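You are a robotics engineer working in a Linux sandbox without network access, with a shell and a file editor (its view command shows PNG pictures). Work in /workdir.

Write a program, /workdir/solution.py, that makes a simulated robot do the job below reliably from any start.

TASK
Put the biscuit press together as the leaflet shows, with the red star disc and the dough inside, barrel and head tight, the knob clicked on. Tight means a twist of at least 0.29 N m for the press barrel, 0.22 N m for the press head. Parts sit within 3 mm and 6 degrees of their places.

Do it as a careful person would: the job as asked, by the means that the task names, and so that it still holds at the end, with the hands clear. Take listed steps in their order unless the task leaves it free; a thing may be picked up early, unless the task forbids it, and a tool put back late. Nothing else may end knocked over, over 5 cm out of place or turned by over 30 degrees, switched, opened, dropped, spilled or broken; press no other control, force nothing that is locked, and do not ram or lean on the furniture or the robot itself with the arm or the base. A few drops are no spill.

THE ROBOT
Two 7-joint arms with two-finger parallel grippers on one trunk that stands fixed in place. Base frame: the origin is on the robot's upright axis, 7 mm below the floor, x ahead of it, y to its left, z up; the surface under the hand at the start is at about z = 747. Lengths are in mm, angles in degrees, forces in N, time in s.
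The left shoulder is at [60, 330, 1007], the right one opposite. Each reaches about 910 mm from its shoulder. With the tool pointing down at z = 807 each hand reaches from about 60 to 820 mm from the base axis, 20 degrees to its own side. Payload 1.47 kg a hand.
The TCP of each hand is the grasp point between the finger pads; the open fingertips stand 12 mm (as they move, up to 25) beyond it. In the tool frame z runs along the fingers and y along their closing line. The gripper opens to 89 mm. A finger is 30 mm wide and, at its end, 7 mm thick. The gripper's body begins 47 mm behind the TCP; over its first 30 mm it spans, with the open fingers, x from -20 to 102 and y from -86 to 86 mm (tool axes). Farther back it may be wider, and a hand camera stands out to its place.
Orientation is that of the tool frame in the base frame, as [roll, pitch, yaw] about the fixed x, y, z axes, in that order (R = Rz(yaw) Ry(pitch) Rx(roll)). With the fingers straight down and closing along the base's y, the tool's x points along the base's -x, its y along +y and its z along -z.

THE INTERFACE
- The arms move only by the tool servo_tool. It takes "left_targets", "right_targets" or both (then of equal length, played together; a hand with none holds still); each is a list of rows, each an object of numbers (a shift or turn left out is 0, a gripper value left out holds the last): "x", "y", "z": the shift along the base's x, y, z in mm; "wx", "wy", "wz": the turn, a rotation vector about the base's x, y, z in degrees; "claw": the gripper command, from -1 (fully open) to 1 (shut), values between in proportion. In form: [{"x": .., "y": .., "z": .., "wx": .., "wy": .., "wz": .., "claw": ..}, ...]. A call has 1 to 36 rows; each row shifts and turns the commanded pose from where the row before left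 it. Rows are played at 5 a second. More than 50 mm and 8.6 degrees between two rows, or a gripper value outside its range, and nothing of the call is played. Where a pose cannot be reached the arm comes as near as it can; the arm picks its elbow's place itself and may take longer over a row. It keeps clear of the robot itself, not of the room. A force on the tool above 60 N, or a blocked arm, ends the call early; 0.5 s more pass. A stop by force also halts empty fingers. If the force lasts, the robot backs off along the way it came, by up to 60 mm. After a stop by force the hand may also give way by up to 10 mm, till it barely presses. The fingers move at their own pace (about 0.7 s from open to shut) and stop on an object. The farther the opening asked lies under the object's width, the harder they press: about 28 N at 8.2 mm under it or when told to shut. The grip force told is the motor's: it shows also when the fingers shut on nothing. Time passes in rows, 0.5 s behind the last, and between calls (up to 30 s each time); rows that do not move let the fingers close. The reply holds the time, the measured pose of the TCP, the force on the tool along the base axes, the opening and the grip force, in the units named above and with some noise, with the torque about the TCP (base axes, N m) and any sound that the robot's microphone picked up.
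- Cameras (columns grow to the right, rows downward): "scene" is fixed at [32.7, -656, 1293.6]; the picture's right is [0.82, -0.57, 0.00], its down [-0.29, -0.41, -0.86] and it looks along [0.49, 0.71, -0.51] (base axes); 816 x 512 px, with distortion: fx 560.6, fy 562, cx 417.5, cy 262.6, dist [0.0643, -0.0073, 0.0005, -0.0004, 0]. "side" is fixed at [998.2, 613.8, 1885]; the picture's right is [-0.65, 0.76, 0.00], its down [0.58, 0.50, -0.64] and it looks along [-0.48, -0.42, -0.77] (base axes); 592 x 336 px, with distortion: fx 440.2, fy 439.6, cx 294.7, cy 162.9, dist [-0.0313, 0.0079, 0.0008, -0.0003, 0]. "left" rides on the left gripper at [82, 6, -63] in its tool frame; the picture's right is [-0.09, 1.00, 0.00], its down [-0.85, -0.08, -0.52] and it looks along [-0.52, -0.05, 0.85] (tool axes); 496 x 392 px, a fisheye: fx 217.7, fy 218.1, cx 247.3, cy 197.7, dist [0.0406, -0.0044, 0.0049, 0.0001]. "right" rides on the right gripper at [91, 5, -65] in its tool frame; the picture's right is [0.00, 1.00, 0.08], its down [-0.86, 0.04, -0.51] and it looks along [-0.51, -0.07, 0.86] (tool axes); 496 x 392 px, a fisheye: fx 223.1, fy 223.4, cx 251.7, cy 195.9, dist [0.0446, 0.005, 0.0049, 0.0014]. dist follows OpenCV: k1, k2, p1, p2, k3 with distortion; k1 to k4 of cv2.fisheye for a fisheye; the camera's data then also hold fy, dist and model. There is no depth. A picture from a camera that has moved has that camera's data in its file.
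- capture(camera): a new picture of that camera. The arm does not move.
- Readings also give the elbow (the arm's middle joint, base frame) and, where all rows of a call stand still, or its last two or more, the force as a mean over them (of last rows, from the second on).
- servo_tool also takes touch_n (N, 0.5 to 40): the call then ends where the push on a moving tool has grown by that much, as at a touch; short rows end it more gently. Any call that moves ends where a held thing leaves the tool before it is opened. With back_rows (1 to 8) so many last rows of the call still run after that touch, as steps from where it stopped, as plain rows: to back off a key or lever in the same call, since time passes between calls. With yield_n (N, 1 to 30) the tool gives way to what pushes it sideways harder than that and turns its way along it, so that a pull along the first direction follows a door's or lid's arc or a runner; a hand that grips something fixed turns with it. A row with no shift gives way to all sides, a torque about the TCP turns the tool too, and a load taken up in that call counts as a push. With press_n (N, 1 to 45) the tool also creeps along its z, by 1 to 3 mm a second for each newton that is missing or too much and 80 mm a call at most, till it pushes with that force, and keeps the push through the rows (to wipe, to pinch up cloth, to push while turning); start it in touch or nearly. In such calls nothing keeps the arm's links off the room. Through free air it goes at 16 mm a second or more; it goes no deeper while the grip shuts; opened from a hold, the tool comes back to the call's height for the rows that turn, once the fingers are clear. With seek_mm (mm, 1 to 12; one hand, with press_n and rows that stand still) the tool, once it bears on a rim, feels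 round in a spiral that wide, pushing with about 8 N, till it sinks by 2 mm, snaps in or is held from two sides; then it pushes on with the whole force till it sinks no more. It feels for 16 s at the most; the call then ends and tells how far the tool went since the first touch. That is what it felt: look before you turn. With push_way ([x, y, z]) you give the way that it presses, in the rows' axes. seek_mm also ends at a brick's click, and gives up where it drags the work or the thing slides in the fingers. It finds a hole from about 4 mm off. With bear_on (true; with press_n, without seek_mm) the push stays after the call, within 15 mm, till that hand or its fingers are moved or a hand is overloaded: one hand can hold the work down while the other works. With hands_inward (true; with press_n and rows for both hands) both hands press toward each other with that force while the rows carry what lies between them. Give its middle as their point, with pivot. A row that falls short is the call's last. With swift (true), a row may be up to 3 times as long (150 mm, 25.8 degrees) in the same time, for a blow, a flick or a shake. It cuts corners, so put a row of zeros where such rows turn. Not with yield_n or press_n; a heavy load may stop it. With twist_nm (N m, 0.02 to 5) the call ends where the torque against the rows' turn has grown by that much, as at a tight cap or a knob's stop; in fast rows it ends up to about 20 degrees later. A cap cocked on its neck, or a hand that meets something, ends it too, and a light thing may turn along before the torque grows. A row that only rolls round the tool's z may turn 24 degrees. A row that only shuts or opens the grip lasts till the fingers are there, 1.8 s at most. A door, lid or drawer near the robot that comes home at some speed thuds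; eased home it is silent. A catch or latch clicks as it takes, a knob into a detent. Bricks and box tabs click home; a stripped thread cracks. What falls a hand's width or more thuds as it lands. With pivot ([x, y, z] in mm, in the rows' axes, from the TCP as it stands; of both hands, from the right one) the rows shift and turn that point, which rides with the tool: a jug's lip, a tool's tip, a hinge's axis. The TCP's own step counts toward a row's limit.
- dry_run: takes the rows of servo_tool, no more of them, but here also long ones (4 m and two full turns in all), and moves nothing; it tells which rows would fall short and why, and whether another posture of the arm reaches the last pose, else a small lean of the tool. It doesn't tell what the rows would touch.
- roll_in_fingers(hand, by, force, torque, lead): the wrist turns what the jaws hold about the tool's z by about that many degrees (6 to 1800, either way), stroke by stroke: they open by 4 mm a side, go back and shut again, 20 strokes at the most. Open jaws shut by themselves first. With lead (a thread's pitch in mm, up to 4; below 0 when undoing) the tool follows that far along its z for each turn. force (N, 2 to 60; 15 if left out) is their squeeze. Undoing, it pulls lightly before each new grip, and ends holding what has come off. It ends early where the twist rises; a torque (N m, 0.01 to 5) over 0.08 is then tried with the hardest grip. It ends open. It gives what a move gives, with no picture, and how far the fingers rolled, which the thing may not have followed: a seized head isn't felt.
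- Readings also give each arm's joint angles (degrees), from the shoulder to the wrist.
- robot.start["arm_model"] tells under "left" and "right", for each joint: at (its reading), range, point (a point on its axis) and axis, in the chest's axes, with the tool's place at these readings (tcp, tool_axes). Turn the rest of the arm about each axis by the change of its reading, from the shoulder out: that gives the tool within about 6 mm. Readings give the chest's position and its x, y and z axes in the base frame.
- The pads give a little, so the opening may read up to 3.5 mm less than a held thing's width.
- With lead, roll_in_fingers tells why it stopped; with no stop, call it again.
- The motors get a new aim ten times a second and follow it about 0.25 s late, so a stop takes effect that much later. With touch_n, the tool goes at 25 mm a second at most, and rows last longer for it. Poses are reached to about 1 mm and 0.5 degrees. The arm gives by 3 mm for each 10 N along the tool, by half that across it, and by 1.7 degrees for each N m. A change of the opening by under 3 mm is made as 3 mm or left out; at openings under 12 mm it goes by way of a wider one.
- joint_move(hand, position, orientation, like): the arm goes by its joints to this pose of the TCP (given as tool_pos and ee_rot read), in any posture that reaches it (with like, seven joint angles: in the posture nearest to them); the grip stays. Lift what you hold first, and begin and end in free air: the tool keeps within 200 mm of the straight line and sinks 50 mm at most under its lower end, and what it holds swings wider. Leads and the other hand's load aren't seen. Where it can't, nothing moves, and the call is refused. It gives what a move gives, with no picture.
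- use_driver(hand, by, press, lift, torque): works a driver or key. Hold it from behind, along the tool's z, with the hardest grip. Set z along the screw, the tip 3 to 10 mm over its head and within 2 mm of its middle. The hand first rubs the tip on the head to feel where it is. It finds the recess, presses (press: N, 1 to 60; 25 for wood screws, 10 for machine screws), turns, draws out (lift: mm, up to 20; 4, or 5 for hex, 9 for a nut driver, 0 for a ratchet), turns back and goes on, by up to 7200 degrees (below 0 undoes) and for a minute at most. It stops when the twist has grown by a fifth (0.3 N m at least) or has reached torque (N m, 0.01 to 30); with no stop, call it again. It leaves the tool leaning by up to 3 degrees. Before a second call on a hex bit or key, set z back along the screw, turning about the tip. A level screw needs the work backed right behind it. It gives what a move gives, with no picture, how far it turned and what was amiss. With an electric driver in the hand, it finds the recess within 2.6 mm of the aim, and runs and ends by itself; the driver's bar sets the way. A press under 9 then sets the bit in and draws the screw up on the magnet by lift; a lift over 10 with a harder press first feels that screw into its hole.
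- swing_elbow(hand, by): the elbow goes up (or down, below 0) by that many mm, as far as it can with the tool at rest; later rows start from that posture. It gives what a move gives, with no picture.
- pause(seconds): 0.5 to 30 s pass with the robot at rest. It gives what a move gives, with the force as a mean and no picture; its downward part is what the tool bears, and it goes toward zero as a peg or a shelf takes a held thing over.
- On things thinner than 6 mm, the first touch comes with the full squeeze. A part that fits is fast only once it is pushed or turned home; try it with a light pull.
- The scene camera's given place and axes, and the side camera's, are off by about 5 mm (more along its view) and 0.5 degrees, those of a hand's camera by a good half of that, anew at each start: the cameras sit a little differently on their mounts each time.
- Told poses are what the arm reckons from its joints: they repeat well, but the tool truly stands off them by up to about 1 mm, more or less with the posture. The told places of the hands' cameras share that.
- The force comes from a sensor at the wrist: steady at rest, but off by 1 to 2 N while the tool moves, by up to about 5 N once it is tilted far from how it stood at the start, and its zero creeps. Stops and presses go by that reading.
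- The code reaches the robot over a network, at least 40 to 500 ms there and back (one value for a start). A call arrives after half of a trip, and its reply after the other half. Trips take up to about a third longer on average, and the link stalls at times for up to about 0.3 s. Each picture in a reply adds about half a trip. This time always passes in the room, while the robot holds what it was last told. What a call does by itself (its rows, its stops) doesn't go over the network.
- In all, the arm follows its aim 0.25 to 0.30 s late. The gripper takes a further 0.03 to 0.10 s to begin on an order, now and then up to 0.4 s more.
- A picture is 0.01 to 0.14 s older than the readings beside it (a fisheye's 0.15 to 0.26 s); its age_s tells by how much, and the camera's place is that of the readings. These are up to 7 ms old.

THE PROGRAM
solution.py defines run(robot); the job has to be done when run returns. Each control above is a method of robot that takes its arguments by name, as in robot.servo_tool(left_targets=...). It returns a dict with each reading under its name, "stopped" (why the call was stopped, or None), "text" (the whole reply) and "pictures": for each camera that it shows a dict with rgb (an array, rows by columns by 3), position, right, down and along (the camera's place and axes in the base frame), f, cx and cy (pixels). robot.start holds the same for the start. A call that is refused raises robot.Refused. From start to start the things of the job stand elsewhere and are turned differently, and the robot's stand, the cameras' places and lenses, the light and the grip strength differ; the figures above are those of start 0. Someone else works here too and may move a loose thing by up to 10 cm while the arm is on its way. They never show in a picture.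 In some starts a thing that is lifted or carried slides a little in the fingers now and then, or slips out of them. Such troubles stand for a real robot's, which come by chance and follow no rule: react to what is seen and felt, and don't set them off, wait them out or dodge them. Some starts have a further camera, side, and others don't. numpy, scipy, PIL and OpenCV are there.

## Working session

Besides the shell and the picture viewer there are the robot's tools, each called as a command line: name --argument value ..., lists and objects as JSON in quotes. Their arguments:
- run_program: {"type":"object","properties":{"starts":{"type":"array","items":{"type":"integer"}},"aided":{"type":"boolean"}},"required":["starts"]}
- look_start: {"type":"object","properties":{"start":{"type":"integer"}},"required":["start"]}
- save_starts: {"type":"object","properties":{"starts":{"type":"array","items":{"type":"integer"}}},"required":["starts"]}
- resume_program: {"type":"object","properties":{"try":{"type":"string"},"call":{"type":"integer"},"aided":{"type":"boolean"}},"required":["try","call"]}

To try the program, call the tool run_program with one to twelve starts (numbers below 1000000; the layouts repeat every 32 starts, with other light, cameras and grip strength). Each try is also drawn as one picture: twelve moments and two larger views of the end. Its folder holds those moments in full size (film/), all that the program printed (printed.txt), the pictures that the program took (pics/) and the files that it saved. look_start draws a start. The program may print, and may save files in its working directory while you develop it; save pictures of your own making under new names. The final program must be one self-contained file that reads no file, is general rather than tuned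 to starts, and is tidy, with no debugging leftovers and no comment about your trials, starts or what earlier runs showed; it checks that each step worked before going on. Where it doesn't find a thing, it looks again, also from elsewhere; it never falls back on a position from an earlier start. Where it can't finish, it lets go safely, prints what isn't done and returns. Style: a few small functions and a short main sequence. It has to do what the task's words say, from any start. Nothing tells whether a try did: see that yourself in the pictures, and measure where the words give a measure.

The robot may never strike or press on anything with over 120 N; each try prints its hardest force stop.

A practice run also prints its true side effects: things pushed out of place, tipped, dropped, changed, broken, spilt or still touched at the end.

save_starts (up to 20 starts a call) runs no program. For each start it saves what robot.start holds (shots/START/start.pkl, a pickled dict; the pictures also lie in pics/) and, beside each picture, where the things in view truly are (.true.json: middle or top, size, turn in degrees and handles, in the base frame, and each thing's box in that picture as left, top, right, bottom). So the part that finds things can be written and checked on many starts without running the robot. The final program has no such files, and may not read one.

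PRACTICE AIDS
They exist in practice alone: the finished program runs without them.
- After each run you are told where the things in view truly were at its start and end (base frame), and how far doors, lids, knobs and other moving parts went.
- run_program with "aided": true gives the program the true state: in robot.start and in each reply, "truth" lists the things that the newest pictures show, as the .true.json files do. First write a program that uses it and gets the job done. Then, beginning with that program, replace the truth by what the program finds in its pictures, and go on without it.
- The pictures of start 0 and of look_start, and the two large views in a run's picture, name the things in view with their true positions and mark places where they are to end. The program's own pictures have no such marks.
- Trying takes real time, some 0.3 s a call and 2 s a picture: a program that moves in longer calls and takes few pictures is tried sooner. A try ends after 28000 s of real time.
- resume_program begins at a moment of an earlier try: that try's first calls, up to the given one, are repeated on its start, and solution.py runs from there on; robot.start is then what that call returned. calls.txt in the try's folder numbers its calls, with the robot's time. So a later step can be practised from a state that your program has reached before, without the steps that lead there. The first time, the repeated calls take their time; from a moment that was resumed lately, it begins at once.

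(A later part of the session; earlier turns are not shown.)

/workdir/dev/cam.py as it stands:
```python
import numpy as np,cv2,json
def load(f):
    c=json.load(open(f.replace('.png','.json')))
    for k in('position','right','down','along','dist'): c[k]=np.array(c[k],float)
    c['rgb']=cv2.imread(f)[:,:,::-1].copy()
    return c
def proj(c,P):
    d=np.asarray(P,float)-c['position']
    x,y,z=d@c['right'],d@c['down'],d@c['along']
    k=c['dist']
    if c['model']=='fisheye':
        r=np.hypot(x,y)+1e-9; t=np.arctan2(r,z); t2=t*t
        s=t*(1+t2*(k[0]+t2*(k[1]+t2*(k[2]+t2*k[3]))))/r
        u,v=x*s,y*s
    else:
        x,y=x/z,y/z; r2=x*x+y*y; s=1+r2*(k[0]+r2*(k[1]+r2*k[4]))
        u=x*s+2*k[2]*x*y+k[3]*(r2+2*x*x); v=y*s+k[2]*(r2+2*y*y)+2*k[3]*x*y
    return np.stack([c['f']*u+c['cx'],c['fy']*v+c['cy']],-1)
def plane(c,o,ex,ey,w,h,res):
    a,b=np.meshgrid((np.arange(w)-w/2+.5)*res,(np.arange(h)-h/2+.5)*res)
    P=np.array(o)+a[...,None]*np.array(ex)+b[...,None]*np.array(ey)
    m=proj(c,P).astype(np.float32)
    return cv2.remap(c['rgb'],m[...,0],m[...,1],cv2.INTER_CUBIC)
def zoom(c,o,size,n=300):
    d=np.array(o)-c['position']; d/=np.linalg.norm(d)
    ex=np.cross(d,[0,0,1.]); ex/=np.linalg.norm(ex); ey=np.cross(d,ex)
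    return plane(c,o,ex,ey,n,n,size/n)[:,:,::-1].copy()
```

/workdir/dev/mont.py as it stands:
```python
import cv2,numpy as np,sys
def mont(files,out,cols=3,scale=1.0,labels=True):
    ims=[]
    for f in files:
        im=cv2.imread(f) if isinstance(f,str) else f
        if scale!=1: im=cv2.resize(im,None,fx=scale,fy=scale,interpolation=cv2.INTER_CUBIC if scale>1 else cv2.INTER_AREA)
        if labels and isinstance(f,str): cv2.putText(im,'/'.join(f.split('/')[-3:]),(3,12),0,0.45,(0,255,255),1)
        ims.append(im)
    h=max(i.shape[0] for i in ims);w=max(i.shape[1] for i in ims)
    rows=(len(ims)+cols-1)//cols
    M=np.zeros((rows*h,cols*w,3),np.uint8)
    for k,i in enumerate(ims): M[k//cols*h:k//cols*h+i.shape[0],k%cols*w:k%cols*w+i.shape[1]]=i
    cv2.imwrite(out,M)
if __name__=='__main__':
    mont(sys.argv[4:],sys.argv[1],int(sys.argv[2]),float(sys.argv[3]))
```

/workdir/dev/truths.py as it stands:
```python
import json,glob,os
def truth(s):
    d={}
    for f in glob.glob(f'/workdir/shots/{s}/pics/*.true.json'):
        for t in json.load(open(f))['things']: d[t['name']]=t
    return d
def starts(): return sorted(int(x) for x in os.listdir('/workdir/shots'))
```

View /workdir/v/a.png

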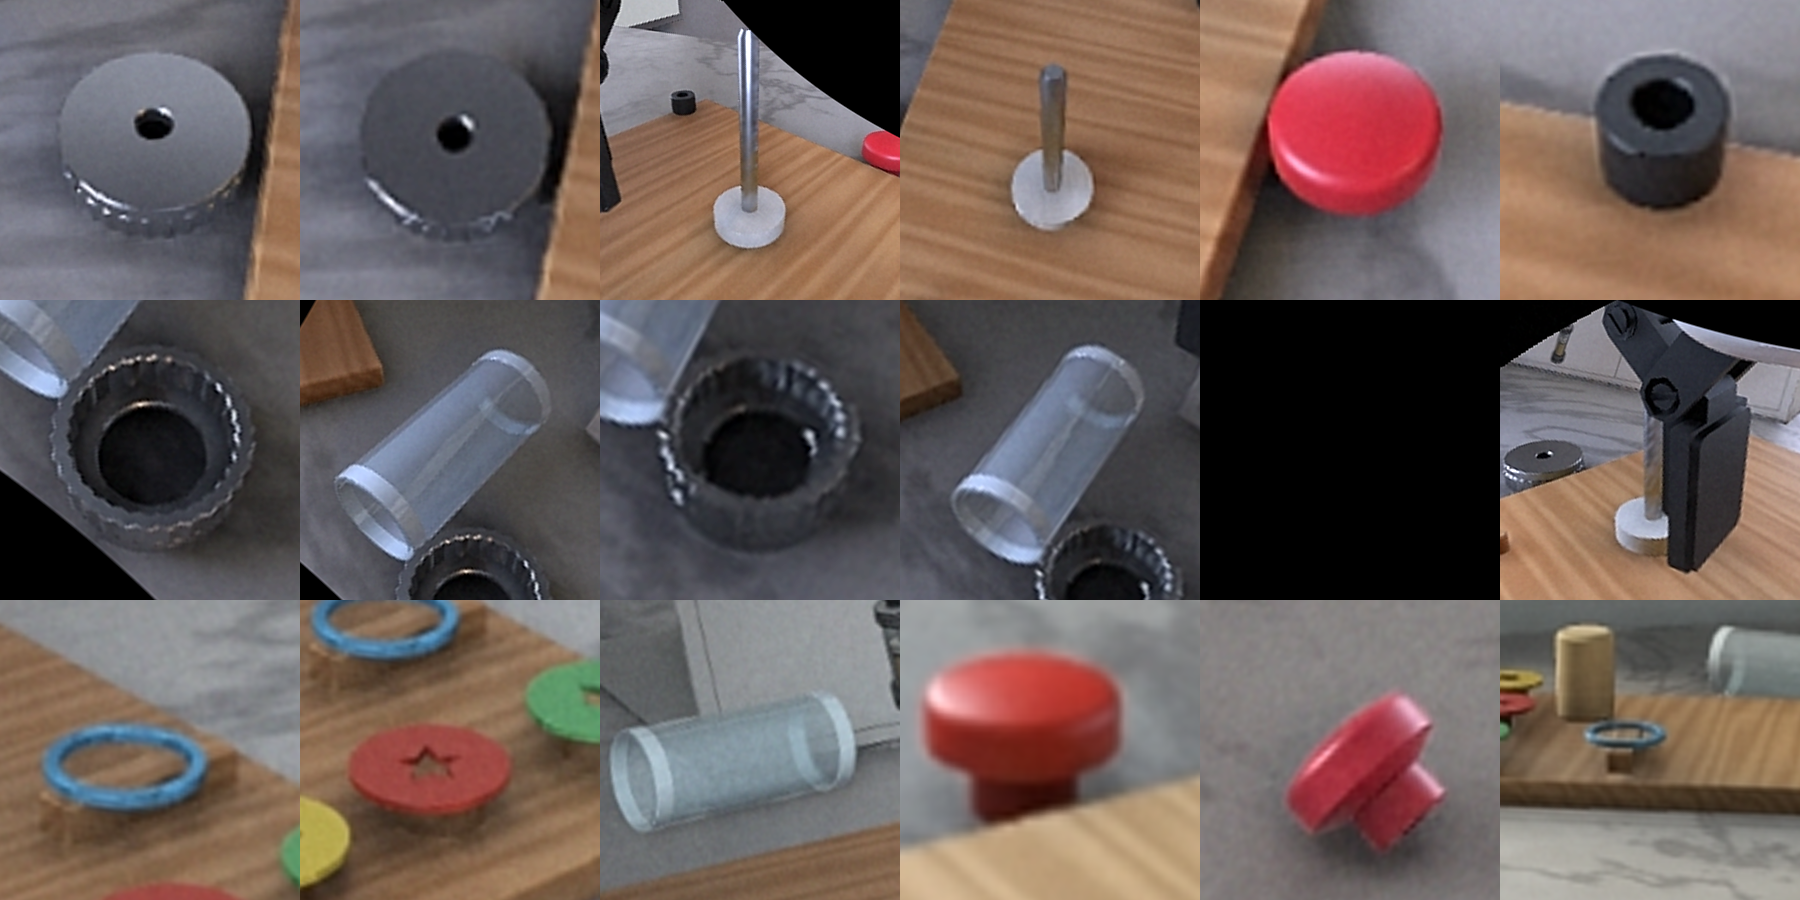

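```bash
cd /workdir
cat > dev/base.py <<'E'
import numpy as np
from scipy.spatial.transform import Rotation as Ro
UP=np.array([0,0,1.])
def rot(axis,deg): return Ro.from_rotvec(np.array(axis,float)/np.linalg.norm(axis)*deg,degrees=True).as_matrix()
def down(az):
    c,s=np.cos(np.radians(az)),np.sin(np.radians(az))
    return np.array([[c,s,0],[s,-c,0],[0,0,-1.]])
class Arm:
    last=None
    def __init__(s,robot,h): s.r=robot; s.h=h; Arm.last=robot.pause(seconds=0.5)
    def get(s,k): return np.array(Arm.last[s.h+'_'+k],float)
    @property
    def p(s): return s.get('tool_pos')
    @property
    def R(s): return Ro.from_euler('xyz',s.get('ee_rot'),degrees=True).as_matrix()
    def rows(s,rows,**kw):
        Arm.last=s.r.servo_tool(**{s.h+'_targets':rows},**kw); return Arm.last
    def move(s,p=None,R=None,step=35,opening=None,**kw):
        p=s.p if p is None else np.array(p,float); R=s.R if R is None else R
        d=p-s.p; w=Ro.from_matrix(R@s.R.T).as_rotvec(degrees=True)
        n=min(35,int(max(np.linalg.norm(d)/step,np.linalg.norm(w)/8))+1)
        row=dict(zip(['x','y','z','wx','wy','wz'],map(float,np.r_[d,w]/n)))
        if opening is not None: row['claw']=float(1-2*opening/89)
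        r=s.rows([row]*n+[{'x':0}],**kw)
        if not kw and (np.linalg.norm(s.p-p)>2 or r['stopped']): print('SHORT',s.h,p,s.p,r['stopped'],s.extra())
        return r
    def by(s,d,**kw): return s.move(s.p+d,**kw)
    def jaws(s,o): return s.rows([{'claw':float(1-2*o/89)},{'x':0},{'x':0}])
    def extra(s):
        return {k:v for k,v in Arm.last.items() if not k.startswith(('left_','right_','chest')) and k not in('text','truth','pictures','stopped','time_s') and 'joints allow' not in k}
    def say(s,t=''):
        L=Arm.last;h=s.h
        print(t,'t',L['time_s'],'p',L[h+'_tool_pos'],'rot',L[h+'_ee_rot'],'F',L[h+'_ft_force'],'M',L[h+'_moment'],'o',L[h+'_opening'],'g',L[h+'_gripper_force'],L['stopped'] or '',s.extra() or '')
    def jm(s,p,R,like=None):
        kw={} if like is None else {'like':[float(x) for x in like]}
        Arm.last=s.r.joint_move(hand=s.h,position=[float(x) for x in p],orientation=[float(x) for x in Ro.from_matrix(R).as_euler('xyz',degrees=True)],**kw)
    def pic(s): return s.r.capture(camera=s.h)['pictures'][s.h]
def T(n):
    for t in Arm.last['truth']:
        if t['name']==n: return t
def C(n): return np.array(T(n)['centre'])
def show(*ns):
    for n in ns:
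        t=T(n); print('   ',n,t and (t['centre'],t['yaw'],t['tilt'],t['foot_top_z'],{k:v for k,v in t.items() if k not in('name','centre','size','yaw','tilt','foot_top_z','box')} or ''))
E
cat > dev/e1.py <<'E'
def run(robot):
    L=Arm(robot,'left');R=Arm(robot,'right')
    f=C('press foot ring'); tz=T('press foot ring')['foot_top_z'][0]; print(f,tz)
    R.move([400,-300,1050],down(120)); R.say()
    L.move([420,90,900],down(-120)); L.say()
    for o in (89,70,56,45,35,20,8,0):
        L.move([420,90,tz+35],opening=o); L.jaws(o); L.say('pre')
        L.by([0,0,-30],step=1.5,touch_n=3); L.say(f'touch {o} tip {L.p[2]-tz:.1f}')
        L.by([0,0,20])
    L.move([420,90,tz+100]); L.move([f[0],f[1],tz+100],down(-90)); L.pic()
    L.move([f[0],f[1]+5,tz+60]); L.by([0,0,-45],step=1.5,touch_n=3); L.say('ledge'); L.pic()
    L.move([f[0],f[1]+5,tz+65]);L.move([f[0],f[1]+20,tz+65]); L.by([0,0,-45],step=1.5,touch_n=3); L.say('rim')
    L.by([0,0,30]); L.move([f[0],f[1],tz+90],opening=75); L.move([f[0],f[1],tz+30]); L.pic(); L.jaws(50); L.say('foot'); show('press foot ring'); L.pic(); L.jaws(0); L.say(); L.jaws(75)
    L.move(R=down(0)); L.jaws(50); L.say('foot'); show('press foot ring'); L.jaws(75); L.by([0,0,100])
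    d=C('star disc'); L.move([d[0],d[1],tz+130],down(-83),opening=60); L.pic()
    L.move([d[0],d[1],d[2]+40]); L.pic()
    s=C('sealing ring'); L.move([s[0],s[1],s[2]+40]); L.pic()
    b=C('press barrel'); L.by([0,0,60]); L.move([b[0],b[1]+50,b[2]+70],down(-97)); L.pic()
    L.move([b[0],b[1],b[2]+70],down(-7)); L.pic()
    L.move([b[0],b[1]-50,b[2]+70],down(83)); L.pic()
E
cat dev/base.py dev/e1.py > solution.py
```

```text
(no output)
```

run_program --starts '[12]' --aided true

```text
start 12: the program ran to its end; ended at 114 s after 70 calls; force stops 0; side effects: none; picture: runs/004_start12/film.png
truly, at the start (base frame, mm): press foot ring middle [507.0, -23.0, 750.0], turned 30.0 degrees; star disc middle [381.0, 294.0, 767.0], turned -107.0 degrees; sealing ring middle [472.0, 253.0, 765.0], turned 129.0 degrees; dough log middle [584.0, 435.0, 763.0], turned 63.0 degrees; plunger middle [395.0, -222.0, 802.0], turned 28.0 degrees; stop collar middle [334.0, -210.0, 759.0], turned 89.0 degrees; press barrel middle [592.0, 322.0, 774.0], turned -97.0 degrees; press head middle [468.0, -416.0, 745.0], turned 63.0 degrees; plunger knob middle [345.0, -410.0, 750.0], turned -37.0 degrees; diamond disc middle [390.0, 237.0, 767.0], turned -83.0 degrees; disc stand middle [471.0, 307.0, 751.0], turned -83.0 degrees; flower disc middle [375.0, 355.0, 767.0], turned -83.0 degrees; plunger stand middle [432.0, -288.0, 749.0], turned -91.0 degrees; biscuit press leaflet middle [765.0, -132.0, 869.0], turned -82.0 degrees
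truly, at the end (base frame, mm): press foot ring middle [507.0, -22.0, 750.0], turned 31.0 degrees; star disc middle [381.0, 294.0, 767.0], turned -107.0 degrees; sealing ring middle [472.0, 253.0, 765.0], turned 129.0 degrees; dough log middle [584.0, 435.0, 763.0], turned 63.0 degrees; plunger middle [395.0, -222.0, 802.0], turned 28.0 degrees; stop collar middle [334.0, -210.0, 759.0], turned 89.0 degrees; press barrel middle [592.0, 322.0, 774.0], turned -97.0 degrees; press head middle [468.0, -416.0, 745.0], turned 63.0 degrees; plunger knob middle [345.0, -410.0, 750.0], turned -37.0 degrees; disc stand middle [471.0, 307.0, 751.0], turned -83.0 degrees; diamond disc middle [390.0, 237.0, 767.0], turned -83.0 degrees; flower disc middle [375.0, 355.0, 767.0], turned -83.0 degrees; plunger stand middle [432.0, -288.0, 749.0], turned -91.0 degrees; biscuit press leaflet middle [765.0, -132.0, 869.0], turned -82.0 degrees
5] rot [179.9, 0.2, -120.0] F [-0.4, -0.1, 0.0] M [0.02, -0.07, 0.0] o 8.2 g 0.0  
touch 8 tip 25.0 t 55.0 p [420.8, 90.0, 762.0] rot [179.9, 0.2, -120.0] F [-0.2, -0.3, -0.1] M [0.04, -0.03, 0.0] o 8.2 g 0.0 stopped in row 10 (left hand): the force on the tool changed by as much as was asked; the commanded pose now lies on the row's line, as far along as the tool got {'stopped in row 10 (left hand)': "the force on the tool changed by as much as was asked; the commanded pose now lies on the row's line, as far along as the tool got"}
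pre t 58.7 p [419.3, 89.9, 772.5] rot [179.9, 0.2, -120.0] F [-0.3, -0.1, 0.0] M [0.02, -0.05, 0.0] o 0.0 g 22.6  
touch 0 tip 24.3 t 61.4 p [420.0, 89.6, 761.3] rot [179.9, 0.2, -120.0] F [-0.3, -0.5, 0.3] M [0.05, -0.05, 0.0] o 0.0 g 22.4 stopped in row 10 (left hand): the force on the tool changed by as much as was asked; the commanded pose now lies on the row's line, as far along as the tool got {'stopped in row 10 (left hand)': "the force on the tool changed by as much as was asked; the commanded pose now lies on the row's line, as far along as the tool got"}
ledge t 72.2 p [507.6, -18.3, 772.8] rot [-179.8, -0.1, -90.0] F [-0.3, -0.2, 0.1] M [0.04, -0.04, 0.0] o 0.0 g 22.3 stopped in row 19 (left hand): the force on the tool changed by as much as was asked; the commanded pose now lies on the row's line, as far along as the tool got {'stopped in row 19 (left hand)': "the force on the tool changed by as much as was asked; the commanded pose now lies on the row's line, as far along as the tool got"}
rim t 78.0 p [507.2, -3.6, 787.8] rot [-179.7, -0.1, -90.0] F [-0.3, -0.2, 0.1] M [0.05, -0.05, 0.0] o 0.0 g 23.0 stopped in row 12 (left hand): the force on the tool changed by as much as was asked; the commanded pose now lies on the row's line, as far along as the tool got {'stopped in row 12 (left hand)': "the force on the tool changed by as much as was asked; the commanded pose now lies on the row's line, as far along as the tool got"}
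foot t 83.8 p [507.3, -22.2, 767.5] rot [-179.7, -0.1, -89.9] F [-0.2, -0.5, -0.1] M [0.04, -0.04, 0.0] o 54.2 g 16.8  
    press foot ring ([507.0, -23.0, 750.0], 30.0, 0, [737.0, 763.0], '')
 t 85.5 p [507.2, -22.3, 767.5] rot [-179.7, -0.1, -89.9] F [-0.6, -0.2, 0.0] M [0.04, -0.09, 0.0] o 54.2 g 27.6  
foot t 92.1 p [507.2, -22.3, 767.1] rot [179.6, 0.1, -0.1] F [-0.4, -0.2, -0.1] M [0.02, -0.1, -0.01] o 54.2 g 16.6  
    press foot ring ([507.0, -22.0, 750.0], 31.0, 0, [737.0, 763.0], '')
```

```bash
cd /workdir; d=$(ls -d runs/* | tail -1); echo $d; cut -c1-330 $d/printed.txt; ls $d/pics | grep png | tr '\n' ' '
```

```text
runs/004_start12
[507. -23. 750.] 737.0
 t 5.0 p [399.8, -300.5, 1050.0] rot [179.9, 0.1, 119.8] F [-0.3, 0.1, 0.3] M [-0.01, -0.05, -0.01] o 88.9 g 0.1  
 t 7.7 p [419.2, 90.8, 899.7] rot [-179.8, 0.2, -120.0] F [0.1, 0.1, 0.0] M [-0.01, 0.01, 0.0] o 88.9 g 0.1  
pre t 10.9 p [420.4, 89.7, 772.2] rot [-179.8, 0.2, -120.0] F [0.0, 0.0, 0.1] M [0.01, 0.0, 0.0] o 88.9 g 0.0  
touch 89 tip 12.3 t 15.5 p [421.2, 89.4, 749.3] rot [-179.8, 0.2, -120.1] F [0.0, -0.1, 0.3] M [0.01, -0.01, 0.0] o 88.9 g 0.0 stopped in row 19 (left hand): the force on the tool changed by as much as was asked; the commanded pose now lies on the row's line, as far along as the tool got {'stopped in row 19 (left hand)': "the fo
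pre t 19.3 p [420.2, 89.1, 772.2] rot [179.9, 0.2, -120.0] F [-0.2, -0.1, -0.3] M [0.01, -0.02, 0.0] o 69.8 g 0.0  
touch 70 tip 18.7 t 22.8 p [420.1, 89.3, 755.7] rot [179.9, 0.2, -120.1] F [-0.5, 0.2, 0.6] M [-0.01, -0.04, 0.0] o 69.8 g 0.0 stopped in row 14 (left hand): the force on the tool changed by as much as was asked; the commanded pose now lies on the row's line, as far along as the tool got {'stopped in row 14 (left hand)': "the fo
pre t 26.4 p [419.9, 89.8, 771.9] rot [179.9, 0.2, -120.0] F [-0.1, 0.1, 0.0] M [-0.01, -0.02, 0.01] o 56.2 g 0.1  
touch 56 tip 21.9 t 29.6 p [420.5, 89.1, 758.9] rot [179.9, 0.2, -120.0] F [-0.6, 0.1, 0.8] M [0.01, -0.05, 0.0] o 56.2 g 0.1 stopped in row 12 (left hand): the force on the tool changed by as much as was asked; the commanded pose now lies on the row's line, as far along as the tool got {'stopped in row 12 (left hand)': "the for
pre t 33.3 p [420.5, 90.0, 771.9] rot [179.9, 0.2, -120.1] F [-0.1, 0.1, 0.1] M [-0.01, -0.01, 0.01] o 44.9 g 0.1  
touch 45 tip 23.5 t 36.0 p [420.4, 90.0, 760.5] rot [179.9, 0.2, -120.1] F [-0.4, 0.1, 0.2] M [-0.03, -0.05, -0.01] o 44.9 g 0.1 stopped in row 10 (left hand): the force on the tool changed by as much as was asked; the commanded pose now lies on the row's line, as far along as the tool got {'stopped in row 10 (left hand)': "the 
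pre t 39.7 p [420.0, 89.4, 771.9] rot [179.9, 0.2, -120.0] F [-0.1, 0.1, -0.1] M [-0.01, -0.02, 0.0] o 34.7 g 0.1  
touch 35 tip 24.6 t 42.4 p [420.9, 89.4, 761.6] rot [179.9, 0.2, -120.0] F [-0.5, -0.1, 0.5] M [0.02, -0.04, 0.0] o 34.7 g 0.1 stopped in row 10 (left hand): the force on the tool changed by as much as was asked; the commanded pose now lies on the row's line, as far along as the tool got {'stopped in row 10 (left hand)': "the fo
pre t 46.0 p [419.7, 90.1, 772.2] rot [179.9, 0.2, -120.0] F [-0.1, -0.2, 0.1] M [0.03, -0.03, 0.01] o 19.9 g 0.0  
touch 20 tip 25.1 t 48.6 p [420.0, 89.8, 762.1] rot [179.9, 0.2, -120.0] F [-0.4, -0.1, 0.5] M [0.02, -0.04, 0.0] o 19.9 g 0.1 stopped in row 9 (left hand): the force on the tool changed by as much as was asked; the commanded pose now lies on the row's line, as far along as the tool got {'stopped in row 9 (left hand)': "the forc
pre t 52.3 p [420.2, 90.6, 772.5] rot [179.9, 0.2, -120.0] F [-0.4, -0.1, 0.0] M [0.02, -0.07, 0.0] o 8.2 g 0.0  
touch 8 tip 25.0 t 55.0 p [420.8, 90.0, 762.0] rot [179.9, 0.2, -120.0] F [-0.2, -0.3, -0.1] M [0.04, -0.03, 0.0] o 8.2 g 0.0 stopped in row 10 (left hand): the force on the tool changed by as much as was asked; the commanded pose now lies on the row's line, as far along as the tool got {'stopped in row 10 (left hand)': "the for
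pre t 58.7 p [419.3, 89.9, 772.5] rot [179.9, 0.2, -120.0] F [-0.3, -0.1, 0.0] M [0.02, -0.05, 0.0] o 0.0 g 22.6  
touch 0 tip 24.3 t 61.4 p [420.0, 89.6, 761.3] rot [179.9, 0.2, -120.0] F [-0.3, -0.5, 0.3] M [0.05, -0.05, 0.0] o 0.0 g 22.4 stopped in row 10 (left hand): the force on the tool changed by as much as was asked; the commanded pose now lies on the row's line, as far along as the tool got {'stopped in row 10 (left hand)': "the for
ledge t 72.2 p [507.6, -18.3, 772.8] rot [-179.8, -0.1, -90.0] F [-0.3, -0.2, 0.1] M [0.04, -0.04, 0.0] o 0.0 g 22.3 stopped in row 19 (left hand): the force on the tool changed by as much as was asked; the commanded pose now lies on the row's line, as far along as the tool got {'stopped in row 19 (left hand)': "the force on the
rim t 78.0 p [507.2, -3.6, 787.8] rot [-179.7, -0.1, -90.0] F [-0.3, -0.2, 0.1] M [0.05, -0.05, 0.0] o 0.0 g 23.0 stopped in row 12 (left hand): the force on the tool changed by as much as was asked; the commanded pose now lies on the row's line, as far along as the tool got {'stopped in row 12 (left hand)': "the force on the to
foot t 83.8 p [507.3, -22.2, 767.5] rot [-179.7, -0.1, -89.9] F [-0.2, -0.5, -0.1] M [0.04, -0.04, 0.0] o 54.2 g 16.8  
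    press foot ring ([507.0, -23.0, 750.0], 30.0, 0, [737.0, 763.0], '')
 t 85.5 p [507.2, -22.3, 767.5] rot [-179.7, -0.1, -89.9] F [-0.6, -0.2, 0.0] M [0.04, -0.09, 0.0] o 54.2 g 27.6  
foot t 92.1 p [507.2, -22.3, 767.1] rot [179.6, 0.1, -0.1] F [-0.4, -0.2, -0.1] M [0.02, -0.1, -0.01] o 54.2 g 16.6  
    press foot ring ([507.0, -22.0, 750.0], 31.0, 0, [737.0, 763.0], '')
000_left.png 000_right.png 000_scene.png 000_side.png 048_left.png 052_left.png 061_left.png 063_left.png 074_left.png 076_left.png 078_left.png 082_left.png 085_left.png 087_left.png 
```

```bash
cd /workdir; python3 dev/mont.py v/a.png 4 1 runs/004_start12/pics/{052,061,063,076,078,082,085,087}_left.png
```

```text
(no output)
```

View /workdir/v/a.png

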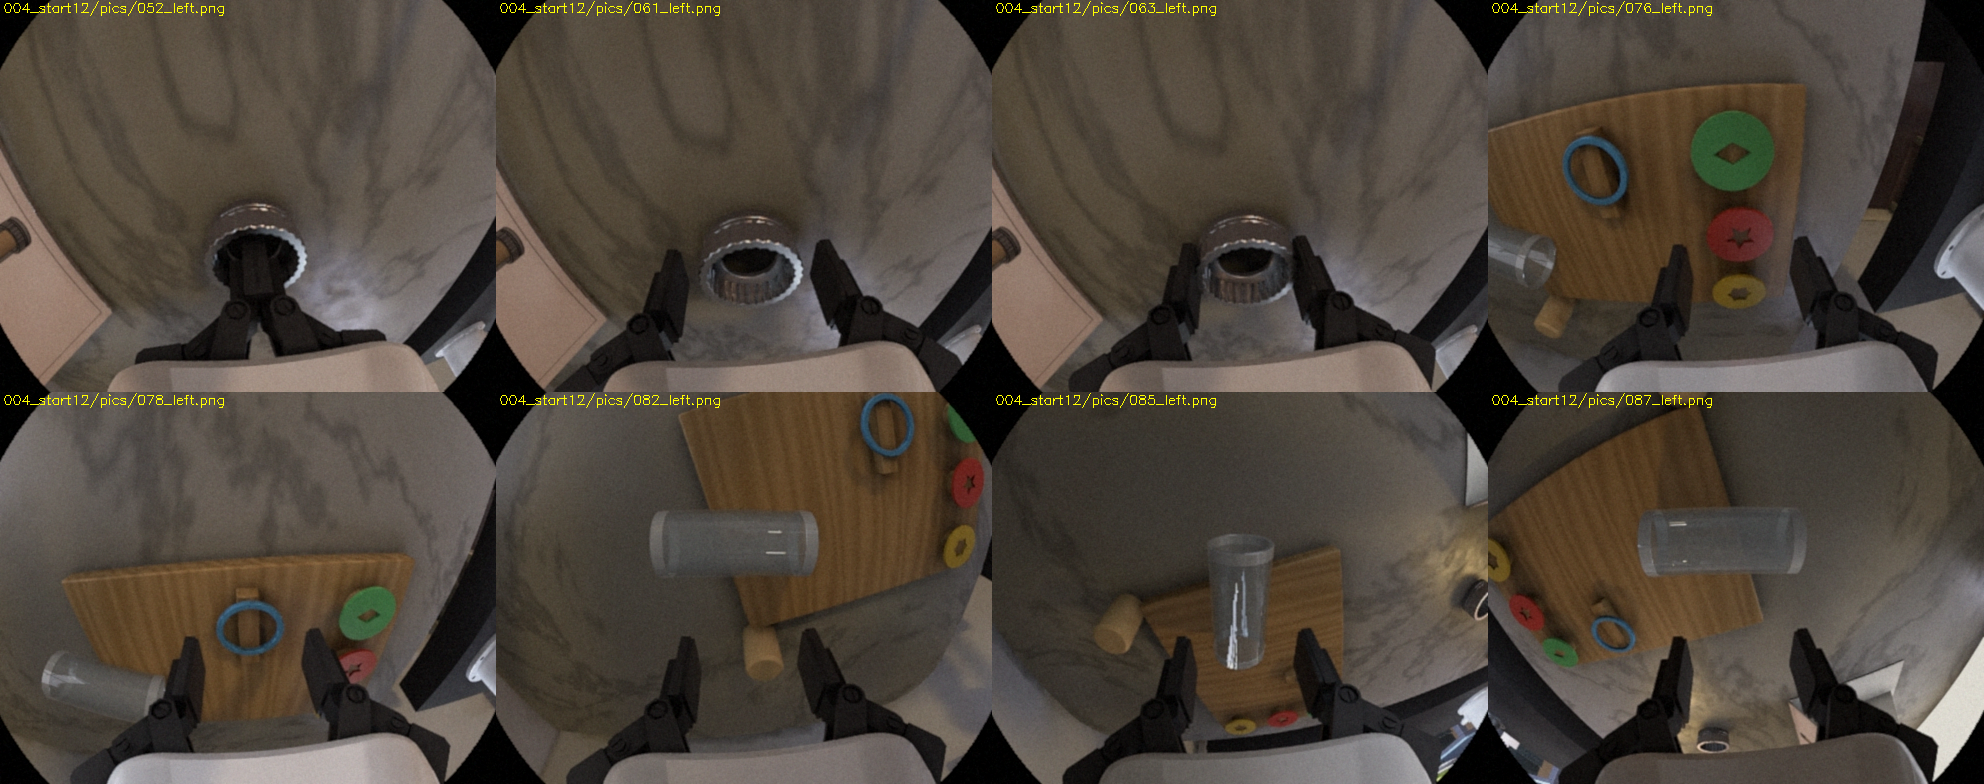

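```bash
cd /workdir; python3 - <<'E'
import sys; sys.path.insert(0,'dev')
from cam import *; from mont import mont
d='runs/004_start12/pics/'
def st(i):
    lo,hi=np.percentile(i,[1,99.5]); return np.clip((i-lo)/(hi-lo)*255,0,255).astype(np.uint8)
a=np.radians(-7);ex=np.array([np.cos(a),np.sin(a),0]);ey=np.array([ex[1],-ex[0],0])
ims=[st(plane(load(d+k+'_left.png'),[592,322,796],ex,ey,650,350,0.2)[:,:,::-1]) for k in('082','087')]
im=cv2.rotate(cv2.imread('runs/003_start0/pics/004_right.png'),cv2.ROTATE_180)
ims.append(st(cv2.resize(im[90:177,150:312],None,fx=4,fy=4,interpolation=cv2.INTER_CUBIC)))
a=np.radians(-10);ex=np.array([np.cos(a),np.sin(a),0]);ey=np.array([ex[1],-ex[0],0])
ims.append(st(plane(load('runs/003_start0/pics/016_right.png'),[588,226,780],ex,ey,650,350,0.2)[:,:,::-1]))
mont(ims,'v/a.png',2)
E
```

```text
(no output)
```

View /workdir/v/a.png

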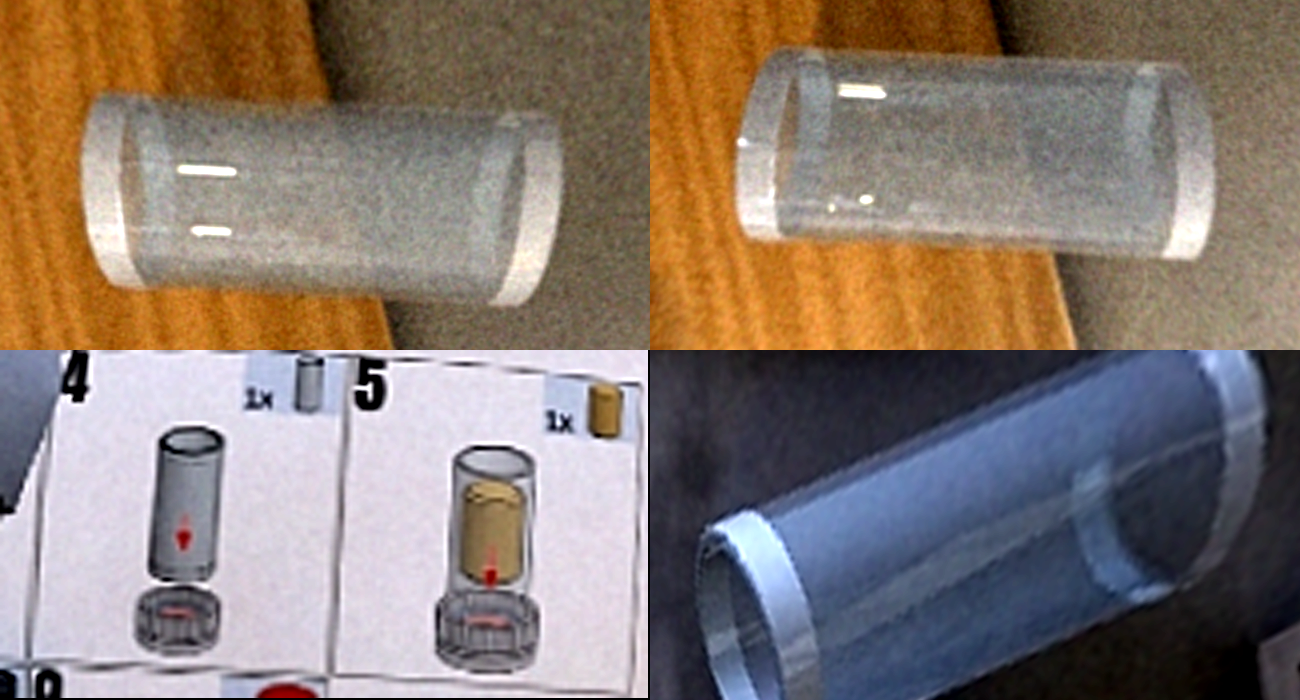

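```bash
cd /workdir
python3 - <<'E'
s=open('dev/base.py').read()
s=s.replace("UP=np","import builtins\ndef print(*a):\n    with open('log.txt','a') as f: builtins.print(*a,file=f)\nnp.set_printoptions(precision=2,suppress=True)\nUP=np",1)
s=s.replace("and 'joints allow' not in k}","and 'joints allow' not in k and not k.startswith('stopped')}").replace("L['stopped'] or ''","(L['stopped'] or '')[:110]")
open('dev/base.py','w').write(s)
E
cat > dev/log.sh <<'E'
d=$(ls -d /workdir/runs/* | tail -${1:-1} | head -1); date; echo $d; cut -c1-${2:-330} $(find $d -name log.txt); tail -5 $d/printed.txt; ls $d/pics | grep png | tr '\n' ' '
E
cat > dev/e2.py <<'E'
def run(robot):
    L=Arm(robot,'left');R=Arm(robot,'right')
    f=C('press foot ring'); tz=T('press foot ring')['foot_top_z'][0]; print(f,tz)
    R.move([f[0]-30,f[1]-190,tz+150],rot([1,0,0],45)@down(90)); R.say()
    Rd=down(-83)
    for n,w in (('star disc',0),('sealing ring',41)):
        d=C(n); L.move([d[0],d[1],tz+130],Rd,opening=55)
        g=[d[0],d[1],T(n)['foot_top_z'][0]+23.6-1.5]
        L.move(g);L.say(g)
        for i in range(2): L.move(g);L.say()
        L.jaws(w); L.say('grip'); L.pic(); L.by([0,0,60]); show(n)
        L.move([f[0],f[1],tz+110]); g=[f[0],f[1],tz+26.4+23.6+6]; L.move(g); L.say(g); L.move(g); L.say(); L.pic(); R.pic(); show(n)
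        L.by([0,0,-10],step=1,touch_n=2); L.say(); L.jaws(52); L.say(); show(n,'press foot ring'); L.by([0,0,60]); L.pic(); R.pic()
    b=C('press barrel'); a=np.array([np.cos(np.radians(-10)),np.sin(np.radians(-10)),0]); side=np.cross(a,UP)
    Rg=rot(side,50)@down(-10); print(Rg[:,2])
    g=b-a*22-Rg[:,2]*8
    L.move(g-Rg[:,2]*60+UP*60,Rg,opening=75); L.say(); L.move(g-Rg[:,2]*40); L.move(g); L.say(); L.pic(); L.jaws(0); L.say('grip'); show('press barrel'); L.pic()
    off=L.R.T@(b+a*50-L.p)
    L.by([0,0,130]); show('press barrel')
    Rp=rot(UP,90)@rot(side,-90)@Rg
    p=np.array([f[0],f[1],tz+26.4+30])-Rp@off
    L.move(p+UP*40,Rp); L.say(); print(L.get('joint angles')); L.move(p-UP*22);L.move(p-UP*22); L.pic(); R.pic(); show('press barrel','press foot ring')
E
cat dev/base.py dev/e2.py > solution.py
```

```text
(no output)
```

run_program --starts '[12]' --aided true

```text
start 12: the program ran to its end; ended at 70 s after 49 calls; force stops 0; side effects: press barrel is still touched; picture: runs/005_start12/film.png
truly, at the start (base frame, mm): press foot ring middle [507.0, -23.0, 750.0], turned 30.0 degrees; star disc middle [381.0, 294.0, 767.0], turned -107.0 degrees; sealing ring middle [472.0, 253.0, 765.0], turned 129.0 degrees; dough log middle [584.0, 435.0, 763.0], turned 63.0 degrees; plunger middle [395.0, -222.0, 802.0], turned 28.0 degrees; stop collar middle [334.0, -210.0, 759.0], turned 89.0 degrees; press barrel middle [592.0, 322.0, 774.0], turned -97.0 degrees; press head middle [468.0, -416.0, 745.0], turned 63.0 degrees; plunger knob middle [345.0, -410.0, 750.0], turned -37.0 degrees; diamond disc middle [390.0, 237.0, 767.0], turned -83.0 degrees; disc stand middle [471.0, 307.0, 751.0], turned -83.0 degrees;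 flower disc middle [375.0, 355.0, 767.0], turned -83.0 degrees; plunger stand middle [432.0, -288.0, 749.0], turned -91.0 degrees; biscuit press leaflet middle [765.0, -132.0, 869.0], turned -82.0 degrees
truly, at the end (base frame, mm): press foot ring middle [508.0, -23.0, 750.0], turned 30.0 degrees; star disc middle [508.0, -23.0, 749.0], turned -107.0 degrees; sealing ring middle [508.0, -24.0, 753.0], turned 129.0 degrees; dough log middle [584.0, 435.0, 763.0], turned 63.0 degrees; plunger middle [395.0, -222.0, 802.0], turned 28.0 degrees; stop collar middle [334.0, -210.0, 759.0], turned 89.0 degrees; press barrel middle [508.0, -23.0, 822.0], turned 69.0 degrees; press head middle [468.0, -416.0, 745.0], turned 63.0 degrees; plunger knob middle [345.0, -410.0, 750.0], turned -37.0 degrees; plunger stand middle [432.0, -288.0, 749.0], turned -91.0 degrees; biscuit press leaflet middle [765.0, -132.0, 869.0], turned -82.0 degrees; diamond disc middle [390.0, 237.0, 767.0], turned -83.0 degrees; disc stand middle [471.0, 307.0, 751.0], turned -83.0 degrees; flower disc middle [375.0, 355.0, 767.0], turned -83.0 degrees
```

```bash
cd /workdir; sh dev/log.sh; d=$(ls -d runs/* | tail -1); tail -1 $d/calls.txt; python3 dev/mont.py v/a.png 5 0.8 $(ls $d/pics/*.png | grep -v 000_)
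```

```text
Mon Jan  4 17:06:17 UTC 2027
/workdir/runs/005_start12
[507. -23. 750.] 737.0
 t 6.0 p [476.8, -213.2, 886.4] rot [-179.9, -45.2, 89.7] F [0.5, -0.4, 0.8] M [-0.03, 0.06, 0.07] o 88.9 g 0.1  
[np.float64(381.0), np.float64(294.0), 787.1] t 11.1 p [380.9, 293.6, 786.9] rot [-180.0, 0.2, -83.0] F [0.0, -0.2, 0.1] M [0.03, 0.0, 0.01] o 55.0 g 0.1  
 t 12.2 p [381.2, 294.6, 787.0] rot [-180.0, 0.1, -83.0] F [-0.2, 0.0, 0.0] M [0.01, -0.04, 0.0] o 55.0 g 0.0  
 t 13.4 p [380.9, 293.6, 787.0] rot [-180.0, 0.1, -83.0] F [-0.3, -0.2, 0.0] M [0.04, -0.04, 0.0] o 55.0 g 0.1  
grip t 14.9 p [380.9, 293.6, 787.1] rot [-180.0, 0.1, -83.0] F [-0.4, 0.0, 0.0] M [0.01, -0.07, 0.0] o 44.1 g 27.6  
    star disc ([381.0, 294.0, 827.0], -107.0, 0, [826.0, 829.0], '')
[np.float64(507.0), np.float64(-23.0), 793.0] t 20.9 p [507.5, -22.3, 793.8] rot [-180.0, 0.1, -83.0] F [0.0, -0.1, 0.1] M [0.01, 0.01, 0.0] o 44.1 g 27.3  
 t 22.1 p [506.8, -23.2, 792.8] rot [-180.0, 0.1, -83.0] F [-0.1, -0.2, 0.0] M [0.02, -0.01, 0.01] o 44.1 g 27.5  
    star disc ([507.0, -23.0, 772.0], -107.0, 0, [771.0, 774.0], '')
 t 25.5 p [507.2, -23.6, 787.4] rot [-180.0, 0.1, -83.0] F [0.0, -0.2, 0.1] M [0.03, -0.03, 0.0] o 44.1 g 27.9 stopped in row 10 (left hand): the force on the tool changed by as much as was asked; the commanded pose now l 
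 t 27.1 p [506.8, -23.2, 787.3] rot [-180.0, 0.1, -83.0] F [0.0, 0.0, 0.0] M [0.0, -0.01, 0.0] o 51.9 g 0.2  
    star disc ([508.0, -23.0, 749.0], -107.0, 0, [748.0, 751.0], '')
    press foot ring ([507.0, -23.0, 750.0], 30.0, 0, [737.0, 763.0], '')
[np.float64(472.0), np.float64(253.0), 785.1] t 33.2 p [472.2, 253.4, 785.5] rot [-180.0, 0.2, -83.0] F [-0.3, 0.0, 0.2] M [0.0, -0.04, 0.0] o 55.0 g 0.0  
 t 34.3 p [471.7, 252.4, 784.4] rot [-180.0, 0.2, -83.0] F [-0.3, 0.0, -0.1] M [0.0, -0.04, -0.01] o 55.0 g 0.0  
 t 35.5 p [472.4, 253.4, 785.6] rot [-180.0, 0.1, -83.0] F [-0.3, 0.0, -0.1] M [0.0, -0.05, -0.01] o 55.0 g 0.2  
grip t 37.2 p [472.6, 253.5, 785.7] rot [179.8, -0.2, -82.9] F [-0.2, 0.0, 0.3] M [0.0, -0.04, 0.0] o 43.3 g 18.6  
    sealing ring ([472.0, 253.0, 825.0], 129.0, 0, [823.0, 827.0], '')
[np.float64(507.0), np.float64(-23.0), 793.0] t 42.8 p [507.0, -22.2, 794.1] rot [179.8, -0.3, -82.9] F [-0.3, -0.1, -0.1] M [0.02, -0.04, 0.0] o 43.3 g 18.1  
 t 44.0 p [507.2, -23.6, 792.7] rot [179.8, -0.3, -83.0] F [-0.2, 0.0, -0.1] M [0.0, -0.04, 0.0] o 43.3 g 18.9  
    sealing ring ([507.0, -25.0, 772.0], 129.0, 0, [770.0, 774.0], '')
 t 47.2 p [507.6, -23.9, 787.5] rot [179.8, -0.2, -82.9] F [-0.3, -0.1, 0.6] M [0.05, -0.03, 0.0] o 43.3 g 18.5 stopped in row 9 (left hand): the force on the tool changed by as much as was asked; the commanded pose now li 
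 t 48.8 p [507.6, -23.9, 787.5] rot [179.8, -0.2, -82.9] F [-0.3, -0.2, -0.2] M [0.03, -0.04, 0.0] o 52.3 g 0.0  
    sealing ring ([508.0, -24.0, 753.0], 129.0, 0, [751.0, 755.0], '')
    press foot ring ([508.0, -23.0, 750.0], 30.0, 0, [737.0, 763.0], '')
[ 0.75 -0.13 -0.64]
 t 54.2 p [519.1, 334.5, 877.2] rot [-179.8, -49.7, -10.1] F [-0.5, -0.1, 0.2] M [0.0, -0.03, 0.04] o 74.5 g 0.2  
 t 57.2 p [565.0, 325.9, 779.1] rot [-179.7, -49.7, -10.3] F [-0.4, 0.0, 0.2] M [0.0, 0.0, 0.03] o 74.5 g 0.1  
grip t 59.4 p [564.8, 325.9, 779.1] rot [-179.7, -49.6, -10.3] F [-0.5, -0.3, 0.1] M [0.03, -0.02, 0.06] o 43.7 g 28.0  
    press barrel ([591.0, 322.0, 774.0], -100.0, 90, [748.0, 800.0], '')
    press barrel ([592.0, 322.0, 904.0], -100.0, 90, [878.0, 930.0], '')
 t 67.1 p [507.7, -18.5, 911.2] rot [-179.8, 40.1, 80.4] F [-0.5, 0.0, -0.6] M [-0.04, -0.06, 0.05] o 43.7 g 28.0  
[-19.1  23.7  50.6 115.2  31.4  40.7  84.7]
    press barrel ([508.0, -23.0, 822.0], 69.0, 0, [772.0, 872.0], '')
    press foot ring ([508.0, -23.0, 750.0], 30.0, 0, [737.0, 763.0], '')
000_left.png 000_right.png 000_scene.png 000_side.png 011_left.png 018_left.png 019_right.png 024_left.png 025_right.png 032_left.png 038_left.png 039_right.png 044_left.png 045_right.png 050_left.png 053_left.png 059_left.png 060_right.png 49 70.3 s capture
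```

View /workdir/v/a.png

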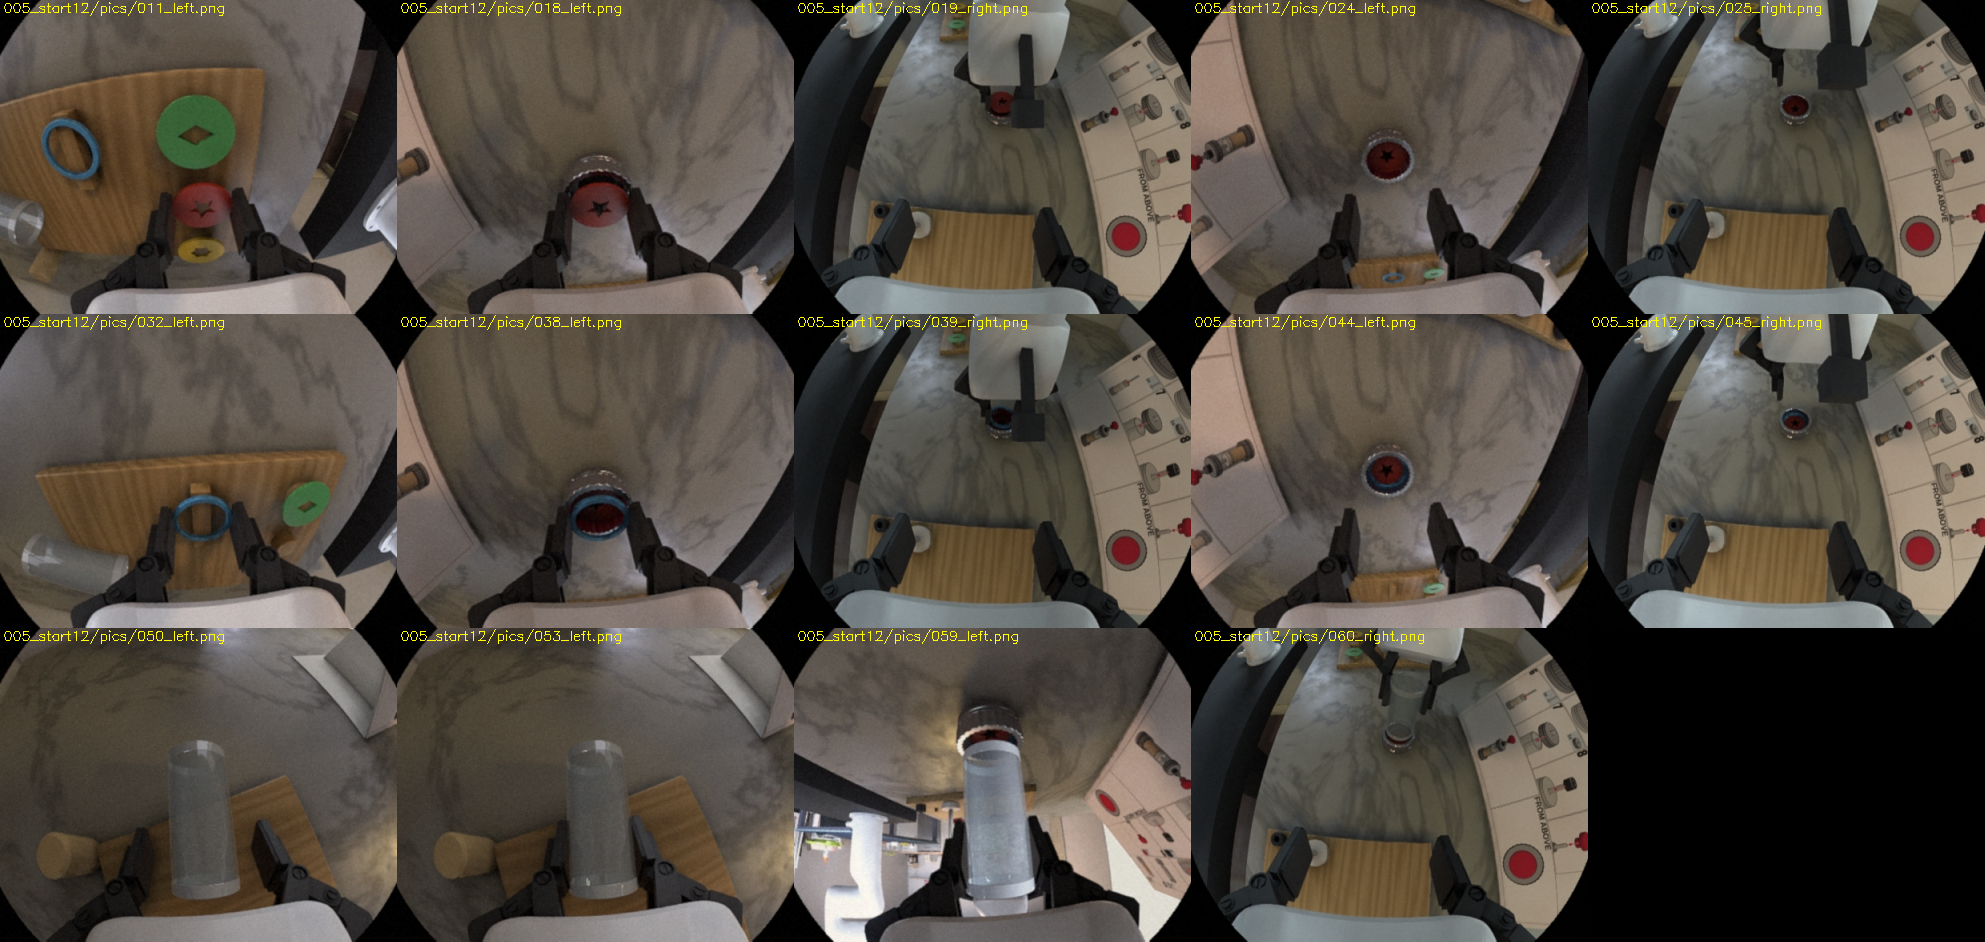

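```bash
cd /workdir; cat > dev/e3.py <<'E'
def run(robot):
    L=Arm(robot,'left');R=Arm(robot,'right')
    f=C('press foot ring'); tz=T('press foot ring')['foot_top_z'][0]
    for d in (0,0.2,0.2,0.5,1,2,3,-0.3,-0.3,-1,0.5,-3,5,-5):
        p=R.p; R.rows([{'y':d},{'x':0}]); q=R.p; Arm.last=robot.pause(seconds=1); print(d,q-p,R.p-p)
    L.by([0,0,-25],step=1.5,touch_n=3); L.say('set'); show('press barrel','press foot ring'); L.pic()
    L.jaws(70); show('press barrel'); L.move(L.p-L.R[:,2]*70)
    L.move([f[0],f[1],tz+190],down(90)); top=T('press barrel')['foot_top_z'][1]
    Rh=rot([1,0,0],70)@down(90); Rh=rot(UP,-80)@Rh; print(Rh[:,2])
    g=np.array([f[0],f[1],tz+24.5])-Rh[:,2]*[8,8,0]
    R.move([380,-100,tz+200],Rh); R.say(); print(R.get('joint angles'),R.get('elbow'))
    R.move(g-Rh[:,2]*60); R.say(); R.move(g); R.say(); print(R.get('joint angles'),R.get('elbow')); R.jaws(0); R.say('hold'); show('press barrel','press foot ring')
    L.move([f[0],f[1],top+4],opening=60); L.say(); robot.capture(camera='scene'); R.pic(); L.pic()
    for i in range(3):
        Arm.last=robot.roll_in_fingers(hand='left',by=720,force=20,torque=0.36,lead=2); L.say('roll'); R.say(); show('press barrel','press foot ring'); print([l for l in Arm.last['text'].split('\n') if not l.startswith(('left_','right_','chest'))])
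    robot.capture(camera='scene')
E
cat dev/base.py dev/e3.py > solution.py
```

```text
(no output)
```

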